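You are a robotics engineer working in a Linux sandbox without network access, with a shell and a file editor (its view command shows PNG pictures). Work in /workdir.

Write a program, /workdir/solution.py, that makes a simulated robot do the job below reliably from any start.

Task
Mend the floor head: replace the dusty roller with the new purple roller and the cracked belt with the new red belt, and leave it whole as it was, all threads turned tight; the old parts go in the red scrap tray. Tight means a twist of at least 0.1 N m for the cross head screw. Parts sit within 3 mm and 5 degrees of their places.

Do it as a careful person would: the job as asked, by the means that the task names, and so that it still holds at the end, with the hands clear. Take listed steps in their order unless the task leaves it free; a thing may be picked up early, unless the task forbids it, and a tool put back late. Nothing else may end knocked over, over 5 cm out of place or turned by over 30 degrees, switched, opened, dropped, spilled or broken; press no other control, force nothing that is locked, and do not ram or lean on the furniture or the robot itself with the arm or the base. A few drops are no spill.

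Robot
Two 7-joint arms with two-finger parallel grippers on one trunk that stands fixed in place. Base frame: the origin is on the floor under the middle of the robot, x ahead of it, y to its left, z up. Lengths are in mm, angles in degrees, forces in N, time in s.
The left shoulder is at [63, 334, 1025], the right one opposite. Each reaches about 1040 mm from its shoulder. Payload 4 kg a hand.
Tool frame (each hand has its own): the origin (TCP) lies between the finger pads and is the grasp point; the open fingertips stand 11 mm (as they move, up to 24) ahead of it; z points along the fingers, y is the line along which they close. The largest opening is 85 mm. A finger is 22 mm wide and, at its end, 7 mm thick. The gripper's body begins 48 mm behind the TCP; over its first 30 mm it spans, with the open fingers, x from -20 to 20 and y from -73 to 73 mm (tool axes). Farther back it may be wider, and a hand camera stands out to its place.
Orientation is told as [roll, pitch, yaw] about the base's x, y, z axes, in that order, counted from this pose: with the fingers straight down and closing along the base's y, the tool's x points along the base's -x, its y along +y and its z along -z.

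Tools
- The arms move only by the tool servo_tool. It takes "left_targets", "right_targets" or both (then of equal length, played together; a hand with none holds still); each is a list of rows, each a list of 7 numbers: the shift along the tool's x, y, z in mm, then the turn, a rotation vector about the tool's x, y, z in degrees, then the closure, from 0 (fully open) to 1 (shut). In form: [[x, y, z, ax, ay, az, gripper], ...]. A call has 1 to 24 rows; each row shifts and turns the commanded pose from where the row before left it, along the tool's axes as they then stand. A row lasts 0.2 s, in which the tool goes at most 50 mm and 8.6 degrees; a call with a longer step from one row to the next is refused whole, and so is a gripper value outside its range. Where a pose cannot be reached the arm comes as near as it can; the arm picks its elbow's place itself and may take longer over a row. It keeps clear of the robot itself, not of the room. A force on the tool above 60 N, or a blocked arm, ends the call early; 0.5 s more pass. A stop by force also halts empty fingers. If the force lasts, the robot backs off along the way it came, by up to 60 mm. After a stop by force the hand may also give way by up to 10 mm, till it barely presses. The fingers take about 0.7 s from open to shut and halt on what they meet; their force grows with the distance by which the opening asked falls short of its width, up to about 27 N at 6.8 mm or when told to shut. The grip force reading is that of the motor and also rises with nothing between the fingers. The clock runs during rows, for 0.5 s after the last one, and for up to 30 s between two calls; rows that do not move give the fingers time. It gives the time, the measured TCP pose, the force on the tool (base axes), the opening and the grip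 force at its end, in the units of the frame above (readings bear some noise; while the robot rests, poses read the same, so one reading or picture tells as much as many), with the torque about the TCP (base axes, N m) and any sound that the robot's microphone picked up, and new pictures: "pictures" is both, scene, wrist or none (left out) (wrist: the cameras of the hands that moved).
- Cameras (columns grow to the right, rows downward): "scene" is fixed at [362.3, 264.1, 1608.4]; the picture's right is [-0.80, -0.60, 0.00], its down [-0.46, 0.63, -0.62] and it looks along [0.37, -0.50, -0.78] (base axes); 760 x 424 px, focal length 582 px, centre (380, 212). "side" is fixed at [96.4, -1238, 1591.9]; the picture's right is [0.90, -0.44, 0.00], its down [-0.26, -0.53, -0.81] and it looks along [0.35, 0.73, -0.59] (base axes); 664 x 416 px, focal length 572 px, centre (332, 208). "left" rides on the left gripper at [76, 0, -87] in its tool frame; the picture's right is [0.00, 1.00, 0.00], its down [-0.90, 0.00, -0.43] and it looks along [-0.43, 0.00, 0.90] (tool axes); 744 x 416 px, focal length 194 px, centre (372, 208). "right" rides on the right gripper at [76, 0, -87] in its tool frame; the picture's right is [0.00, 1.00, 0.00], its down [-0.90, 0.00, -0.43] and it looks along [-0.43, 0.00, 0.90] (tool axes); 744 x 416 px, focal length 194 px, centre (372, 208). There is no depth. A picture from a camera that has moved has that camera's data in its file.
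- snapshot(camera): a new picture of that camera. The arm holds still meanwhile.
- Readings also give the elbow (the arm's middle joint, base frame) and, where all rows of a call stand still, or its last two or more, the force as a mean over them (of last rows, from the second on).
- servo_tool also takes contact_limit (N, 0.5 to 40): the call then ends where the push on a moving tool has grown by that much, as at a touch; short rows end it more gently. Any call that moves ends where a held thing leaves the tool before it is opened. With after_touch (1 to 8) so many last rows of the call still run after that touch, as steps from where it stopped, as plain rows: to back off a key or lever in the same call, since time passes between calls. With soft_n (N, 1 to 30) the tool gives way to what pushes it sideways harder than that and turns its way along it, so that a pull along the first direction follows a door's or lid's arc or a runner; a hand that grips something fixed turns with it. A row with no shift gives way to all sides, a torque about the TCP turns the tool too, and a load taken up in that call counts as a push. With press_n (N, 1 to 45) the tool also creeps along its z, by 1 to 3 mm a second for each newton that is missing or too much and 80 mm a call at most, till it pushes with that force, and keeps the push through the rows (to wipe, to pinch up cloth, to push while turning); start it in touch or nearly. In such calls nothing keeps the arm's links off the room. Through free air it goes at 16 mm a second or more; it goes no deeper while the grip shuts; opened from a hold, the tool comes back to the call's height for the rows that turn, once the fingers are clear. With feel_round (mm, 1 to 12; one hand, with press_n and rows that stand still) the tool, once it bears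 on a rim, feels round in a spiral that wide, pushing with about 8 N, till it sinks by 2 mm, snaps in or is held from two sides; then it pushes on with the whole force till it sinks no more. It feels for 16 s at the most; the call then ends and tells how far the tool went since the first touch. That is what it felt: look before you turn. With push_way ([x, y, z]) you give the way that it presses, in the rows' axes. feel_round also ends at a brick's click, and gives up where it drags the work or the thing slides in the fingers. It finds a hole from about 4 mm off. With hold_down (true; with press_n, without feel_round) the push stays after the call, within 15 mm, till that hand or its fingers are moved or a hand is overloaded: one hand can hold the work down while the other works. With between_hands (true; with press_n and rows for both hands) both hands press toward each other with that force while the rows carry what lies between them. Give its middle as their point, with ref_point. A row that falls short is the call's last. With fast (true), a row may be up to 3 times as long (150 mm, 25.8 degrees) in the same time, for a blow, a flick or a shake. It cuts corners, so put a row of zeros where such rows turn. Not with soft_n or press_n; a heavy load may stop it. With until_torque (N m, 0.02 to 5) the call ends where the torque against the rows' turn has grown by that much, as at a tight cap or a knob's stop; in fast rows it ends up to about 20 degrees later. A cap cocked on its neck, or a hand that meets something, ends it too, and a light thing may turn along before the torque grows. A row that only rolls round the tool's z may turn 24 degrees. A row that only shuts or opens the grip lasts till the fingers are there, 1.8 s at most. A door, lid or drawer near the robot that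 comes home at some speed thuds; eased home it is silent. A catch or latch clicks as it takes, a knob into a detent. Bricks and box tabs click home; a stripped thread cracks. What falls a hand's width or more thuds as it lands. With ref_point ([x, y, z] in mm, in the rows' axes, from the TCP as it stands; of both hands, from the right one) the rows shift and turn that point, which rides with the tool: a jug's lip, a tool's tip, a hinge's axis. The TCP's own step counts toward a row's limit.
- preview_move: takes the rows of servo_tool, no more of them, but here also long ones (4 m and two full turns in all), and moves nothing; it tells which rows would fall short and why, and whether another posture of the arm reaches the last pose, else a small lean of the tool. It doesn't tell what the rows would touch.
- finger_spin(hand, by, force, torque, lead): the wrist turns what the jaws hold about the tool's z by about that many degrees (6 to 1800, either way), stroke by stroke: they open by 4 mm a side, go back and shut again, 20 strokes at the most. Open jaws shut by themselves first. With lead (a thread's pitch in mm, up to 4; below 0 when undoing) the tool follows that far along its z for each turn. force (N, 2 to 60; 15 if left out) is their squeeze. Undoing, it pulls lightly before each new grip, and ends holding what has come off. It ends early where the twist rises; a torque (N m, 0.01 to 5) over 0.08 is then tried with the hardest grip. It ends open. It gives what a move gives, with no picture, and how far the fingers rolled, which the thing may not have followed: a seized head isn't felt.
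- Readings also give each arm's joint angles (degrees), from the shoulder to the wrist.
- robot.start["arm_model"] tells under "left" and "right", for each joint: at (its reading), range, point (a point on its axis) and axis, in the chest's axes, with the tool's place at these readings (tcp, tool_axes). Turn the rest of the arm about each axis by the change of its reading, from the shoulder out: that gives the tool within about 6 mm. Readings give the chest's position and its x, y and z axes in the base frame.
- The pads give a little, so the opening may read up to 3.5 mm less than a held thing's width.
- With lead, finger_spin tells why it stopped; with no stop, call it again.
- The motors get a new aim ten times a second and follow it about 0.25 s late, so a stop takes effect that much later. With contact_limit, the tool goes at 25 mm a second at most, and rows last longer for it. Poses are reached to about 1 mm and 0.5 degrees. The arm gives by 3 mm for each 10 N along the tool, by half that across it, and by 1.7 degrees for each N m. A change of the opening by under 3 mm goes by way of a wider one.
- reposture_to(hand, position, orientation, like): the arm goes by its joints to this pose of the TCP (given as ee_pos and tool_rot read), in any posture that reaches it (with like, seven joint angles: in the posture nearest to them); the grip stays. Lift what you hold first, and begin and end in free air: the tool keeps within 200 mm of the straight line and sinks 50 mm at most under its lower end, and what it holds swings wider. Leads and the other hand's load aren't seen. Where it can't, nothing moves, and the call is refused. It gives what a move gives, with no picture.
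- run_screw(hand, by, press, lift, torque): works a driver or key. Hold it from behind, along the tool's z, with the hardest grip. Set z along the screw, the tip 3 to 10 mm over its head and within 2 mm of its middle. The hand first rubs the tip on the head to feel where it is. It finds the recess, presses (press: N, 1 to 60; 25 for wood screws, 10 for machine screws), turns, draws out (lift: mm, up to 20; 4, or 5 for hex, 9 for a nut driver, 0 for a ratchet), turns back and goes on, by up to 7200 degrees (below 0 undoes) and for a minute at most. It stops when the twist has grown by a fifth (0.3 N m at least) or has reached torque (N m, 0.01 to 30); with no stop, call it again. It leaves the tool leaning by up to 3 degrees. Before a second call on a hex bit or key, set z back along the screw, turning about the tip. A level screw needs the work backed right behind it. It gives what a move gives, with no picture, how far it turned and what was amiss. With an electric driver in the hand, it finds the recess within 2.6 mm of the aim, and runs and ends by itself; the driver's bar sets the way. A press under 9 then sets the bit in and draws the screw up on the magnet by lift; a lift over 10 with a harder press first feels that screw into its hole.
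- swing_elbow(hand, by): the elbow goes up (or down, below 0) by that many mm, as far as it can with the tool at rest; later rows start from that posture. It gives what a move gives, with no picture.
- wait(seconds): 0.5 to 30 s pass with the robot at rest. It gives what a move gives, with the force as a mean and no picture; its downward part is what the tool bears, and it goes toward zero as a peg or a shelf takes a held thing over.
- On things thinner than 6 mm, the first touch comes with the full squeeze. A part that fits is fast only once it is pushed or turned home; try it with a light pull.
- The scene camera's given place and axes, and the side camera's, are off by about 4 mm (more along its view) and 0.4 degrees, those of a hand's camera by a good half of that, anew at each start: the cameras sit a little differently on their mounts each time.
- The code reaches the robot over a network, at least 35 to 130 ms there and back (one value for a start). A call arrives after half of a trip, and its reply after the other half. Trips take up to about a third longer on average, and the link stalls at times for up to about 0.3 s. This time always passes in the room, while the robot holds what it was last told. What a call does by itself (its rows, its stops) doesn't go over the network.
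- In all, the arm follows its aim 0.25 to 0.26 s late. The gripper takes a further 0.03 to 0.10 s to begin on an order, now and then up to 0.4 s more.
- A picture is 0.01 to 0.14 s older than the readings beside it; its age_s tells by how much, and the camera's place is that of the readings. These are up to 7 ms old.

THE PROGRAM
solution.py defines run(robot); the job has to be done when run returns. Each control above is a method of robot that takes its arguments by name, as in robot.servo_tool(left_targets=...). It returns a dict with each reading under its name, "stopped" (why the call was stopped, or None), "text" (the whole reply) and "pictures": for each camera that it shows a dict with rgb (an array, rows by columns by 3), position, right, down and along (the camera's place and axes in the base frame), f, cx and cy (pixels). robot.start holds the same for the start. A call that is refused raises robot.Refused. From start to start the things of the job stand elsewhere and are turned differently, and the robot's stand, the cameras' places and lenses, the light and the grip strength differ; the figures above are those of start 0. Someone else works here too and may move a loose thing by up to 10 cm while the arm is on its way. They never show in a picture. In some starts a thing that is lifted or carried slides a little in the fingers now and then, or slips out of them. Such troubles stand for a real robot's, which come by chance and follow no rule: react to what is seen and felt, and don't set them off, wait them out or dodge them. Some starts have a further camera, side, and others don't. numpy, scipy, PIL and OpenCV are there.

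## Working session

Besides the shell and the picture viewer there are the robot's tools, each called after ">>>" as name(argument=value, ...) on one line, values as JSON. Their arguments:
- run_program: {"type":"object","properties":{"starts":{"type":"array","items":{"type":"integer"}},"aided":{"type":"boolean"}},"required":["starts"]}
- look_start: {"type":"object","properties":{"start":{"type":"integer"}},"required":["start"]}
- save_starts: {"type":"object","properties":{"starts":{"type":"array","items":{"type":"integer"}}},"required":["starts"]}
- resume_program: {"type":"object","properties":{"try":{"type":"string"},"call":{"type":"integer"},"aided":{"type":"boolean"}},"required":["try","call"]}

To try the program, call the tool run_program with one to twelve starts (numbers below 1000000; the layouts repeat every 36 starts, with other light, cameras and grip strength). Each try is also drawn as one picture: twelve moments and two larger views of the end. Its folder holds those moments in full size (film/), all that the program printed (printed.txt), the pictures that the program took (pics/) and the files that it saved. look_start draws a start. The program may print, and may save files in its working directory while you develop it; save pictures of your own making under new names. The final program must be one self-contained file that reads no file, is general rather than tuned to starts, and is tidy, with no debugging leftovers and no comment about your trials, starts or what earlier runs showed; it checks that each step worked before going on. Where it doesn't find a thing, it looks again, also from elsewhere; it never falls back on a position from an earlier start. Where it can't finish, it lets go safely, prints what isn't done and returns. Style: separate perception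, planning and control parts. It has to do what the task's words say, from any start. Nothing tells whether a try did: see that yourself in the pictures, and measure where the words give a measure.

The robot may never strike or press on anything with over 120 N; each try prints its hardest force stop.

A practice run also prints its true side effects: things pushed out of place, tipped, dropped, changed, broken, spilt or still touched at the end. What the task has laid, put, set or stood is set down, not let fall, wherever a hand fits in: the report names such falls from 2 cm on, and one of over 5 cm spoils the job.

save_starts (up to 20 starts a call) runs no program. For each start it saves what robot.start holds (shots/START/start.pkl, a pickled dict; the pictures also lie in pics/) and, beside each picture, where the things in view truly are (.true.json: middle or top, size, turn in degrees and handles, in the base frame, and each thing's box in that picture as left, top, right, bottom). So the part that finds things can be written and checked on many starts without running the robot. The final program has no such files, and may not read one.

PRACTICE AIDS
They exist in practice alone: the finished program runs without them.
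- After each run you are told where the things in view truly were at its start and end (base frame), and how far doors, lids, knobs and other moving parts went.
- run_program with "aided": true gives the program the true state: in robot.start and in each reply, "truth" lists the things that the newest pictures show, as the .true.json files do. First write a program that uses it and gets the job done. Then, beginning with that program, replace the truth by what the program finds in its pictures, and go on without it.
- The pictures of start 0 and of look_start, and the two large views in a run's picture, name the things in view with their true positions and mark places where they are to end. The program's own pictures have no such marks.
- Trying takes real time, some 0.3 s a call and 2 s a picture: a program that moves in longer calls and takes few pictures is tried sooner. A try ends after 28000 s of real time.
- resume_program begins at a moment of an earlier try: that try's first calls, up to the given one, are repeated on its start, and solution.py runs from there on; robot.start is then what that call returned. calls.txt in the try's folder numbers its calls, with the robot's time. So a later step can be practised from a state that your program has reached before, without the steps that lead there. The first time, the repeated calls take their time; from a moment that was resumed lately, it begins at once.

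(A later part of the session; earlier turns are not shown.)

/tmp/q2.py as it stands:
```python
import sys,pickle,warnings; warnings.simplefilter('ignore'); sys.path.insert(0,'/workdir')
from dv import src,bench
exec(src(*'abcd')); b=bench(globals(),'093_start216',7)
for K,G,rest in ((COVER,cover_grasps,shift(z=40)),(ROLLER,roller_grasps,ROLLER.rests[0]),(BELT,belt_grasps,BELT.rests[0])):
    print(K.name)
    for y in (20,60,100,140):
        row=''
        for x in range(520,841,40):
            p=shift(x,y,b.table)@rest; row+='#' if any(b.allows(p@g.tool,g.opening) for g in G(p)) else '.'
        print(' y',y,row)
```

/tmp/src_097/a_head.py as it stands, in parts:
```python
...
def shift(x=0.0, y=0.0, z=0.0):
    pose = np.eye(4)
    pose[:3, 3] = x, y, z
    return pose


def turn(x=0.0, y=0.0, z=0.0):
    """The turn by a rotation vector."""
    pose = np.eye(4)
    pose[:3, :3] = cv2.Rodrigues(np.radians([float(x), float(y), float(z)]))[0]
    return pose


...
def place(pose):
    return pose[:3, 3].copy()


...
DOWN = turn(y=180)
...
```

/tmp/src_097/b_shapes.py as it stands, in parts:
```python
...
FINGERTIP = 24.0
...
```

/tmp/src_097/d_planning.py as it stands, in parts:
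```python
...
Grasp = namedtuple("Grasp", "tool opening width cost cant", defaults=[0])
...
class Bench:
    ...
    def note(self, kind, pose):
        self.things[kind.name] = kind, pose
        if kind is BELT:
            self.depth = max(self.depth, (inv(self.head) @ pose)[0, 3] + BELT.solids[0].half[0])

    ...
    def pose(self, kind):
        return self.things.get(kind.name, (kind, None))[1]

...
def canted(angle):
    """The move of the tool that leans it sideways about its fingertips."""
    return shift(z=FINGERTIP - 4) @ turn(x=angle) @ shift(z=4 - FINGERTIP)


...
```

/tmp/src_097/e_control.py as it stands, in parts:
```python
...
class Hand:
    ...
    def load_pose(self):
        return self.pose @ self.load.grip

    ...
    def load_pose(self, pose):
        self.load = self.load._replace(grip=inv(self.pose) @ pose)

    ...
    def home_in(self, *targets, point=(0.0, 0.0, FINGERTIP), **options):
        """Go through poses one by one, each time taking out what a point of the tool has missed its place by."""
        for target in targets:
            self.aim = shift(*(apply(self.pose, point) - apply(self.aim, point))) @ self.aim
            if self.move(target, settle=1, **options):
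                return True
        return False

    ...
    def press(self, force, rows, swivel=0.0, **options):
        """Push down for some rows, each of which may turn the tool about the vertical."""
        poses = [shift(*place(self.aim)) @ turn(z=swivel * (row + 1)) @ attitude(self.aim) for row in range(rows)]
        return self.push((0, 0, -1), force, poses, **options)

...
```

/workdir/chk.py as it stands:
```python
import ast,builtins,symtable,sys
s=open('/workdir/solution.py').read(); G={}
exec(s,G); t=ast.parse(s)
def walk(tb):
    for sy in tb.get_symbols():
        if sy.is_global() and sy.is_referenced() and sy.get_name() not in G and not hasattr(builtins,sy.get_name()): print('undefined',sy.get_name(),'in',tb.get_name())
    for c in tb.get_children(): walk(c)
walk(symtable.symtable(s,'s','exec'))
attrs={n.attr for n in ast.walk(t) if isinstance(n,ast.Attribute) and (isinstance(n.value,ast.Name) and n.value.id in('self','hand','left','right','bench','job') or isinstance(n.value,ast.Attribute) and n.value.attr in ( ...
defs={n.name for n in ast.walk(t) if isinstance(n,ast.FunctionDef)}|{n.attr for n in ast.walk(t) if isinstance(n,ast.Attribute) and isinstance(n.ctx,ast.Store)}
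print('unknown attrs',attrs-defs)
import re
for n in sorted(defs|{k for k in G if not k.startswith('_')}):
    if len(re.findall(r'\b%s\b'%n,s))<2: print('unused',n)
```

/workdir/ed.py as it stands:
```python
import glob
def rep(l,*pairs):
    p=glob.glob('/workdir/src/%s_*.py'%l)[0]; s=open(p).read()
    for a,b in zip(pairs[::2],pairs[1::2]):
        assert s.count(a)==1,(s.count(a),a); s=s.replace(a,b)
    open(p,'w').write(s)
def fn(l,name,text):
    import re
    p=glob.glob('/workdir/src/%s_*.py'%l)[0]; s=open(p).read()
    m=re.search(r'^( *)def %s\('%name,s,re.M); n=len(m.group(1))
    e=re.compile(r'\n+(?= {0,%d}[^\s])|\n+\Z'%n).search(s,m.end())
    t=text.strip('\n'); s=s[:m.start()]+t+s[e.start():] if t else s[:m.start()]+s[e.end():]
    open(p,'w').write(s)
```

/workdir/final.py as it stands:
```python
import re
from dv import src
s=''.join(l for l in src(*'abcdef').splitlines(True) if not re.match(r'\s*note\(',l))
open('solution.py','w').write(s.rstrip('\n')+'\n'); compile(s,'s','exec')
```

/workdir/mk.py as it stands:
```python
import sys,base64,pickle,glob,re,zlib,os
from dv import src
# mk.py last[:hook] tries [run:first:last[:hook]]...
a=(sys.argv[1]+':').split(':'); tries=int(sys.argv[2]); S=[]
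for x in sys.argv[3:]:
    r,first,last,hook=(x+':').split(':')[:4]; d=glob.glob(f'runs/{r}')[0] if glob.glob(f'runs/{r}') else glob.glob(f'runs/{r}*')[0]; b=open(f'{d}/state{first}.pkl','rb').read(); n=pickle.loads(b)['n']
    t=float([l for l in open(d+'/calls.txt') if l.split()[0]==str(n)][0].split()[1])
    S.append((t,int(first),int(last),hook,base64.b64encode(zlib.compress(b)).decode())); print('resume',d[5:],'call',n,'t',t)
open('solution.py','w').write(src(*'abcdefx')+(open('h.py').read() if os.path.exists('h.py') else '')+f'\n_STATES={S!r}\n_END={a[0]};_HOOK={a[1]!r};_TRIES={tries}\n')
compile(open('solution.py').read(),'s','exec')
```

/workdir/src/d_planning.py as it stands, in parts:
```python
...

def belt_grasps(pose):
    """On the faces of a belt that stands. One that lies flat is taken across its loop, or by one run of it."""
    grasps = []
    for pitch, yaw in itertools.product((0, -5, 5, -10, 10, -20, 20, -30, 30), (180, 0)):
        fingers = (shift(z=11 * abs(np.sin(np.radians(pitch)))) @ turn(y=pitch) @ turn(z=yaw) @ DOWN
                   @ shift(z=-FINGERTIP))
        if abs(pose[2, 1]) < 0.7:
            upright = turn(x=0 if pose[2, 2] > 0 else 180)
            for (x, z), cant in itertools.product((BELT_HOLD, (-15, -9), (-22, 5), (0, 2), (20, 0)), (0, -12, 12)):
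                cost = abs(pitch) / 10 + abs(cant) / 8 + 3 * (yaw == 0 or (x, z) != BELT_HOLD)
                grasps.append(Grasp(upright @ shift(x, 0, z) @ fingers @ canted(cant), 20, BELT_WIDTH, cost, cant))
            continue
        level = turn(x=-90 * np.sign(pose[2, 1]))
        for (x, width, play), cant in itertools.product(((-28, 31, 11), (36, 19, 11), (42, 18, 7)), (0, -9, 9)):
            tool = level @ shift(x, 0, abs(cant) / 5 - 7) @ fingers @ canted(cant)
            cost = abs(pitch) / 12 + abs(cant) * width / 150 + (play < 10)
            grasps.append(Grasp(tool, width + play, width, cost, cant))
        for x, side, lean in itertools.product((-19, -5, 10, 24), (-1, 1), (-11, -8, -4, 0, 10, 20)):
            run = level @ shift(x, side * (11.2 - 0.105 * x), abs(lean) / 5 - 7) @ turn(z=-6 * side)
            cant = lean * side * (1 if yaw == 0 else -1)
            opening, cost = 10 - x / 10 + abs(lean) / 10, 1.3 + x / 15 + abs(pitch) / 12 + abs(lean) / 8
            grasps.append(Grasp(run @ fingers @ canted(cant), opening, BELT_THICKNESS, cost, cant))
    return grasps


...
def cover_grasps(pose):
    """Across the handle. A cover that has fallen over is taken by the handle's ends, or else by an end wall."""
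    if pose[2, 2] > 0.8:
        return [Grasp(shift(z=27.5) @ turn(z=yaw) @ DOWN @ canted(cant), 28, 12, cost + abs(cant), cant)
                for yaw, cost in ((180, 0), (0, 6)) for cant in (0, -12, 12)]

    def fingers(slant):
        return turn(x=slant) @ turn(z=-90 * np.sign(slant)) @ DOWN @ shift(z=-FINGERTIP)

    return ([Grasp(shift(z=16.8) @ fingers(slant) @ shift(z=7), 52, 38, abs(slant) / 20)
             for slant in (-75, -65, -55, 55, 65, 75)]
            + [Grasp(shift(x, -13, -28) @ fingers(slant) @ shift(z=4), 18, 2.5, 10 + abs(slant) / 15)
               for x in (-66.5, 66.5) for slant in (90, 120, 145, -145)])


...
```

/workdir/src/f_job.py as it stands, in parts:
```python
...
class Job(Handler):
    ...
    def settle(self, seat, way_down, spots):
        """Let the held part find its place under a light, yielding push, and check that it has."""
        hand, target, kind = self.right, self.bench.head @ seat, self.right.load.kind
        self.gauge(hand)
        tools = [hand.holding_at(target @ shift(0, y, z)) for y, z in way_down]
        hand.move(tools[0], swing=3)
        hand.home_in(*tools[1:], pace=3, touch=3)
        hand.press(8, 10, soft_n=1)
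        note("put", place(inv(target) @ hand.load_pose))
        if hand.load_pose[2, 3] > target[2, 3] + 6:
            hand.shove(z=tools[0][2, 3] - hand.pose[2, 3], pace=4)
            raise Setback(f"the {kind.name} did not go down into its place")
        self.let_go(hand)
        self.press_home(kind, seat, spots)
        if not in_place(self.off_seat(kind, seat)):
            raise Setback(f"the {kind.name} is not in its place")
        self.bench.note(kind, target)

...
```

```bash
cd /workdir; cat > /tmp/e3.py <<'E'
from ed import *
rep('d','''        return [Grasp(shift(z=27.5) @ turn(z=yaw) @ DOWN @ canted(cant), 28, 12, cost + abs(cant), cant)
                for yaw, cost in ((180, 0), (0, 6)) for cant in (0, -12, 12)]
''','''        return [Grasp(shift(z=3.5) @ pitched(pitch, yaw) @ canted(cant), 28, 12, cost + abs(cant) + abs(pitch), cant)
                for yaw, cost in ((180, 0), (0, 6)) for cant in (0, -12, 12) for pitch in (0, -15, 15, -28, 28)]
''','''def belt_grasps(pose):
''','''def pitched(angle, yaw):
    """A tool pose that leans by an angle, with the lower corners of its fingertips level with the origin."""
    return shift(z=11 * abs(np.sin(np.radians(angle)))) @ turn(y=angle) @ turn(z=yaw) @ DOWN @ shift(z=-FINGERTIP)


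def belt_grasps(pose):
''','''        fingers = (shift(z=11 * abs(np.sin(np.radians(pitch)))) @ turn(y=pitch) @ turn(z=yaw) @ DOWN
                   @ shift(z=-FINGERTIP))
''','''        fingers = pitched(pitch, yaw)
''')
E
PYTHONPATH=. python /tmp/e3.py; python /tmp/q2.py | head -5; cat >> h.py <<'E'

def pitch28(job,S):
    global cover_grasps
    f=cover_grasps
    cover_grasps=lambda pose: [g for g in f(pose) if (pose@g.tool)[0,2]>0.4]
    return S

def pitch15(job,S):
    global cover_grasps
    f=cover_grasps
    cover_grasps=lambda pose: [g for g in f(pose) if (pose@g.tool)[0,2]>0.2 and (pose@g.tool)[1,2]>0.15]
    return S
E
python mk.py 14 7 077_start100:9:10:pitch28 077_start101:9:10:pitch15 2>/dev/null
```

```text
belt cover
 y 20 #########
 y 60 #########
 y 100 #########
 y 140 ########.
resume 077_start100 call 281 t 559.0
resume 077_start101 call 281 t 546.2
```

>>> resume_program(try="077_start100", call=281)

```text
start 100: the program ran to its end; ended at 620 s after 36 calls; force stops 0; side effects: none; picture: runs/099_start100/film.png
truly, at the start (base frame, mm): purple roller middle [552.0, -298.0, 743.0], turned -90.0 degrees; red belt middle [584.0, -485.0, 741.0], turned -90.0 degrees; yellow belt cover middle [685.0, -196.0, 767.0], turned -90.0 degrees; grey sole plate middle [685.0, -313.0, 786.0], turned -90.0 degrees; dusty roller middle [647.0, -303.0, 760.0], turned -90.0 degrees; scrap top [658.0, -620.0, 724.0], turned -90.0 degrees; electric cross screwdriver middle [829.0, -510.0, 879.0], turned -90.0 degrees; red scrap tray middle [658.0, -620.0, 732.0], turned -90.0 degrees; yellow bristle strip middle [610.0, -775.0, 785.0], turned -90.0 degrees
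truly, at the end (base frame, mm): purple roller middle [647.0, -303.0, 760.0], turned -90.0 degrees; red belt middle [676.0, -198.0, 760.0], turned -89.0 degrees; yellow belt cover middle [685.0, -196.0, 767.0], turned -90.0 degrees; grey sole plate middle [750.0, -331.0, 792.0], turned -90.0 degrees; cross head screw middle [759.0, -256.0, 787.0], turned -173.0 degrees; cross head screw middle [758.0, -422.0, 787.0], turned -46.0 degrees; cross head screw middle [807.0, -408.0, 788.0], turned 178.0 degrees; dusty roller middle [659.0, -637.0, 743.0], turned -179.0 degrees; cracked belt middle [660.0, -595.0, 737.0], turned -89.0 degrees; scrap top [658.0, -620.0, 724.0], turned -90.0 degrees; leaflet middle [903.0, -201.0, 868.0], turned -87.0 degrees; electric cross screwdriver middle [830.0, -509.0, 879.0], turned -90.0 degrees; electric cross screwdriver shaft middle [828.0, -510.0, 775.0], turned to 11662.4 degrees (shut 0.0, open 360.0); blue mailer right front ear middle [476.0, 411.0, 721.0], turned to -0.0 degrees (shut 90.0, open 0.0); blue mailer right outer wall middle [560.0, 400.0, 721.0], turned to -0.0 degrees (shut 90.0, open 0.0); blue mailer right wall top middle [560.0, 365.0, 721.0], turned to 0.0 degrees (shut 90.0, open 0.0)
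truly, parts that move: blue mailer right front ear turns from 90 (shut) to 0 (open) degrees: -0 at the start, -0 to -0 on the way, -0 at the end; blue mailer right outer wall turns from 90 (shut) to 0 (open) degrees: -0 at the start, -0 to -0 on the way, -0 at the end; blue mailer right wall top turns from 90 (shut) to 0 (open) degrees: 0 at the start, 0 to 0 on the way, 0 at the end; blue mailer front wall turns from 90 (shut) to 0 (open) degrees: 0 at the start, 0 to 0 on the way, 0 at the end; blue mailer right inner wall turns from 90 (shut) to 0 (open) degrees: 0 at the start, 0 to 0 on the way, 0 at the end; blue mailer right back ear turns from 90 (shut) to 0 (open) degrees: 0 at the start, 0 to 0 on the way, 0 at the end; blue mailer back wall turns from 90 (shut) to 0 (open) degrees: -0 at the start, -0 to -0 on the way, -0 at the end; blue mailer left front ear turns from 90 (shut) to 0 (open) degrees: -0 at the start, -0 to -0 on the way, -0 at the end
ok 0
```

>>> resume_program(try="077_start101", call=281)

```text
start 101: the program ran to its end; ended at 703 s after 93 calls; force stops 0; side effects: none; picture: runs/100_start101/film.png
truly, at the start (base frame, mm): purple roller middle [552.0, -248.0, 743.0], turned -90.0 degrees; red belt middle [584.0, -435.0, 741.0], turned -90.0 degrees; yellow belt cover middle [685.0, -146.0, 767.0], turned -90.0 degrees; grey sole plate middle [685.0, -263.0, 786.0], turned -90.0 degrees; cross head screw middle [693.0, -188.0, 781.0], turned -90.0 degrees; cross head screw middle [693.0, -354.0, 781.0], turned -90.0 degrees; cross head screw middle [741.0, -205.0, 781.0], turned -90.0 degrees; dusty roller middle [647.0, -253.0, 760.0], turned -90.0 degrees; scrap top [658.0, -570.0, 724.0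], turned -90.0 degrees; yellow bristle strip middle [610.0, -725.0, 785.0], turned -90.0 degrees; green bristle strip middle [660.0, -725.0, 785.0], turned -90.0 degrees; red scrap tray middle [658.0, -570.0, 732.0], turned -90.0 degrees; green bristle strip middle [710.0, -725.0, 785.0], turned -90.0 degrees; electric cross screwdriver middle [829.0, -460.0, 879.0], turned -90.0 degrees; yellow bristle strip middle [760.0, -725.0, 785.0], turned -90.0 degrees; way bar (green end pushed in: it drives in; red: o middle [834.0, -460.0, 828.0], slid to -5.0 (shut -5.0, open 5.0)
truly, at the end (base frame, mm): purple roller middle [647.0, -253.0, 760.0], turned -90.0 degrees; red belt middle [676.0, -148.0, 760.0], turned -89.0 degrees; yellow belt cover middle [686.0, -146.0, 767.0], turned -90.0 degrees; grey sole plate middle [752.0, -280.0, 792.0], turned -90.0 degrees; cross head screw middle [759.0, -206.0, 787.0], turned -41.0 degrees; cross head screw middle [759.0, -372.0, 787.0], turned 131.0 degrees; cross head screw middle [807.0, -223.0, 788.0], turned 13.0 degrees; cross head screw middle [807.0, -358.0, 788.0], turned 127.0 degrees; dusty roller middle [661.0, -582.0, 742.0], turned -180.0 degrees; cracked belt middle [660.0, -541.0, 737.0], turned -89.0 degrees; scrap top [659.0, -569.0, 724.0], turned -90.0 degrees; leaflet middle [896.0, -139.0, 868.0], turned -87.0 degrees; electric cross screwdriver middle [829.0, -460.0, 879.0], turned -90.0 degrees; way bar (green end pushed in: it drives in; red: o middle [834.0, -460.0, 828.0], slid to -5.0 (shut -5.0, open 5.0); electric cross screwdriver shaft middle [828.0, -460.0, 775.0], turned to 11834.5 degrees (shut 0.0, open 360.0); blue mailer right front ear middle [476.0, 461.0, 721.0], turned to -0.0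 degrees (shut 90.0, open 0.0)
truly, parts that move: way bar (green end pushed in: it drives in; red: o slides from -5 (shut) to 5 (open) mm: -5 at the start, -5 to -5 on the way, -5 at the end; blue mailer right front ear turns from 90 (shut) to 0 (open) degrees: -0 at the start, -0 to -0 on the way, -0 at the end; blue mailer right wall top turns from 90 (shut) to 0 (open) degrees: 0 at the start, 0 to 0 on the way, 0 at the end; blue mailer right inner wall turns from 90 (shut) to 0 (open) degrees: 0 at the start, 0 to 0 on the way, 0 at the end; blue mailer right outer wall turns from 90 (shut) to 0 (open) degrees: -0 at the start, -0 to -0 on the way, -0 at the end; electric cross screwdriver shaft turns from 0 (shut) to 360 (open) degrees: 0 at the start, 0 to 11834.5 on the way, 11834.5 at the end; blue mailer front wall turns from 90 (shut) to 0 (open) degrees: 0 at the start, 0 to 0 on the way, 0 at the end
ok 4
```

```bash
cd /workdir; for r in 099_start100 100_start101; do echo $r; grep "^GAUGE\|^SPOT\|SETBACK\|^put\|^press" runs/$r/log.txt | cut -c1-135; done; grep -B4 SETBACK runs/100_start101/log.txt | head -12 | cut -c1-170
```

```text
099_start100
SPOT belt cover [644.7 -93.4 747.1] [0.  0.  0.2] | T 
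GAUGE belt cover [ 684.1 -193.8  827.4] [-0.5 -3.2  0. ] d [-0.7 -0.   0.6] [-0.  -3.1 -0. ] 0.99 203 | T 
put [-0.5  0.8  1.2]
press heights belt cover [0.6 0.8]
100_start101
SPOT belt cover [645.1 -40.4 747. ] [0.  0.  0.1] | T 
GAUGE belt cover [ 686.2 -140.6  829.5] [-0.  -1.3 -0.1] d [ 0.9 -0.   1.6] [-0.  -1.2 -0. ] 0.96 199 | T 
put [ 1.7  4.3 15.1]
SETBACK the belt cover did not go down into its place
GAUGE belt cover [ 686.5 -140.8  826.9] [-0.2 -3.3 -0.1] d [ 0.5 -0.   0.8] [-0.  -3.3 -0. ] 0.98 207 | T 
put [ 2.   3.8 21.7]
SETBACK the belt cover did not go down into its place
SPOT belt cover [647.  -43.8 747.1] [-0.3  0.2 -0.5] | T 
GAUGE belt cover [ 688.7 -141.5  829. ] [-0.1 -1.4 -0. ] d [ 0.8 -0.   1.6] [-0.  -1.5 -0. ] 0.98 203 | T 
put [ 0.9  3.2 19.4]
SETBACK the belt cover did not go down into its place
GAUGE belt cover [ 687.  -141.8  827.1] [-0.2 -3.6 -0.1] d [ 0.9 -0.   0.6] [-0.  -3.5 -0. ] 0.98 208 | T 
put [ 1.3  4.4 26.8]
SETBACK the belt cover did not go down into its place
GAUGE belt cover [ 686.3 -141.7  827.2] [ 0.  -2.3  0.2] d [ 0.5 -0.   0.7] [ 0.  -2.2 -0. ] 0.99 211 | T 
put [ 0.4 -0.7  2.1]
press heights belt cover [0.4 0.3]
300 r 12 c 679.1,-138.7,851   0.3,14.1,-180 F 0.8,0.6,0.3 M -0.01,-0.07,0.04 w 12.5 row 5: touch J 17,47,-4,73,11,46,-26
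301 r 10 pps 679.3,-138,827.1   0.5,14.5,-180 F 0.7,-0.1,0.4 M -0.01,-0.01,0.03 w 12.5  J 17,48,-3,75,11,42,-27
put [ 1.7  4.3 15.1]
302 r 13  678.7,-138.7,867   0.5,14.5,-180 F 0.1,0.1,-0.2 M 0,0,-0.03 w 12.5  J 17,45,-4,73,11,47,-26
SETBACK the belt cover did not go down into its place
--
309 r 11 c 680.4,-138.3,853.2   -0.1,10.5,180 F 1.7,0.4,0.7 M -0.03,-0.09,0 w 12.5 row 4: touch J 15,49,-5,68,9,52,-24
310 r 10 pps 680.7,-138.5,833.3   0.5,11.5,-179.7 F 0.9,0.1,-0.3 M 0.01,-0.02,-0.04 w 12.5  J 16,50,-4,70,10,49,-25
put [ 2.   3.8 21.7]
311 r 11  679.3,-138,865.8   0.5,11.5,-179.7 F -0.9,0.1,0.5 M 0.02,-0.03,0 w 12.5  J 16,47,-4,69,9,53,-24
SETBACK the belt cover did not go down into its place
--
```

```bash
cd /workdir; cat > /tmp/e4.py <<'E'
from ed import *
rep('f','''        hand.home_in(*tools[1:], pace=3, touch=3)
        hand.press(8, 10, soft_n=1)
        note("put", place(inv(target) @ hand.load_pose))
        if hand.load_pose[2, 3] > target[2, 3] + 6:
''','''        heights = [np.inf, way_down[0][1]]
        while 6 < heights[-1] < heights[-2] - 4:
            hand.home_in(*(tool for tool in tools[1:] if tool[2, 3] < hand.pose[2, 3] + 2), pace=3, touch=3)
            hand.press(8, 10, soft_n=1)
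            note("put", place(inv(target) @ hand.load_pose))
            heights.append(hand.load_pose[2, 3] - target[2, 3])
        if heights[-1] > 6:
''')
E
PYTHONPATH=. python /tmp/e4.py; python mk.py 14 7 077_start101:9:11:pitch15 2>/dev/null
```

```text
resume 077_start101 call 281 t 546.2
```

>>> resume_program(try="077_start101", call=281)

```text
start 101: the program ran to its end; ended at 660 s after 71 calls; force stops 0; side effects: none; picture: runs/101_start101/film.png
truly, at the start (base frame, mm): purple roller middle [552.0, -248.0, 743.0], turned -90.0 degrees; red belt middle [584.0, -435.0, 741.0], turned -90.0 degrees; yellow belt cover middle [685.0, -146.0, 767.0], turned -90.0 degrees; grey sole plate middle [685.0, -263.0, 786.0], turned -90.0 degrees; cross head screw middle [693.0, -188.0, 781.0], turned -90.0 degrees; cross head screw middle [693.0, -354.0, 781.0], turned -90.0 degrees; cross head screw middle [741.0, -205.0, 781.0], turned -90.0 degrees; dusty roller middle [647.0, -253.0, 760.0], turned -90.0 degrees; scrap top [658.0, -570.0, 724.0], turned -90.0 degrees; yellow bristle strip middle [610.0, -725.0, 785.0], turned -90.0 degrees; green bristle strip middle [660.0, -725.0, 785.0], turned -90.0 degrees; red scrap tray middle [658.0, -570.0, 732.0], turned -90.0 degrees; green bristle strip middle [710.0, -725.0, 785.0], turned -90.0 degrees; electric cross screwdriver middle [829.0, -460.0, 879.0], turned -90.0 degrees; yellow bristle strip middle [760.0, -725.0, 785.0], turned -90.0 degrees; way bar (green end pushed in: it drives in; red: o middle [834.0, -460.0, 828.0], slid to -5.0 (shut -5.0, open 5.0)
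truly, at the end (base frame, mm): purple roller middle [647.0, -253.0, 760.0], turned -90.0 degrees; red belt middle [676.0, -148.0, 760.0], turned -89.0 degrees; yellow belt cover middle [685.0, -146.0, 767.0], turned -90.0 degrees; grey sole plate middle [685.0, -263.0, 786.0], turned -90.0 degrees; cross head screw middle [693.0, -188.0, 786.0], turned -46.0 degrees; cross head screw middle [693.0, -354.0, 786.0], turned 129.0 degrees; cross head screw middle [741.0, -205.0, 786.0], turned 17.0 degrees; cross head screw middle [741.0, -340.0, 786.0], turned 129.0 degrees; dusty roller middle [661.0, -582.0, 742.0], turned -180.0 degrees; cracked belt middle [660.0, -541.0, 737.0], turned -89.0 degrees; scrap top [659.0, -569.0, 724.0], turned -90.0 degrees; electric cross screwdriver middle [829.0, -460.0, 879.0], turned -90.0 degrees; way bar (green end pushed in: it drives in; red: o middle [834.0, -460.0, 828.0], slid to -5.0 (shut -5.0, open 5.0); electric cross screwdriver shaft middle [828.0, -460.0, 775.0], turned to 11834.5 degrees (shut 0.0, open 360.0); leaflet middle [896.0, -139.0, 868.0], turned -87.0 degrees; red scrap tray middle [659.0, -569.0, 732.0], turned -90.0 degrees
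truly, parts that move: way bar (green end pushed in: it drives in; red: o slides from -5 (shut) to 5 (open) mm: -5 at the start, -5 to -5 on the way, -5 at the end; electric cross screwdriver shaft turns from 0 (shut) to 360 (open) degrees: 11834.5 at the start, 11834.5 to 11834.5 on the way, 11834.5 at the end; blue mailer right front ear turns from 90 (shut) to 0 (open) degrees: -0 at the start, -0 to -0 on the way, -0 at the end; blue mailer right wall top turns from 90 (shut) to 0 (open) degrees: 0 at the start, 0 to 0 on the way, 0 at the end; blue mailer right inner wall turns from 90 (shut) to 0 (open) degrees: 0 at the start, 0 to 0 on the way, 0 at the end; blue mailer right outer wall turns from 90 (shut) to 0 (open) degrees: -0 at the start, -0 to -0 on the way, -0 at the end
ok 0
```

```bash
cd /workdir; grep "^GAUGE\|^SPOT\|SETBACK\|^put\|^press\|^seated" runs/101_start101/log.txt | cut -c1-135
```

```text
SPOT belt cover [645.3 -40.4 747.3] [-0.1  0.3  0.1] | T 
GAUGE belt cover [ 684.6 -141.1  827.2] [ 0.2 -1.4 -0.3] d [-0.2 -0.   0.6] [-0.  -1.3 -0. ] 0.97 198 | T 
put [ 1.7  4.  15.4]
put [0.3 1.5 1.6]
press heights belt cover [0.1 0.2]
seated belt cover [ 0.6 -0.   0. ] [ 0. -0. -0.] (0.8121019108280255, 510) 
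SPOT sole plate [ 753.6 -278.1  785.8] [ 0.  -0.   0.1] | T 
GAUGE sole plate [ 685.6 -265.6  797.4] [1.8 0.7 0.2] d [ 0.  -1.8 -0.8] [ 2. -0. -0.] 1.00 115 | T 
put [-0.7 -0.4 -0.9]
press heights sole plate [-1. -1.]
seated sole plate [-0.  0. -0.] [-0.   0.   0.2] (0.9956616052060737, 459) 
```

```bash
cd /workdir; python final.py; python chk.py | grep -v "in top"; awk 'length>120' solution.py; wc -l solution.py; rm -rf /tmp/src_102; cp -r src /tmp/src_102
```

```text
unknown attrs set()
1982 solution.py
```

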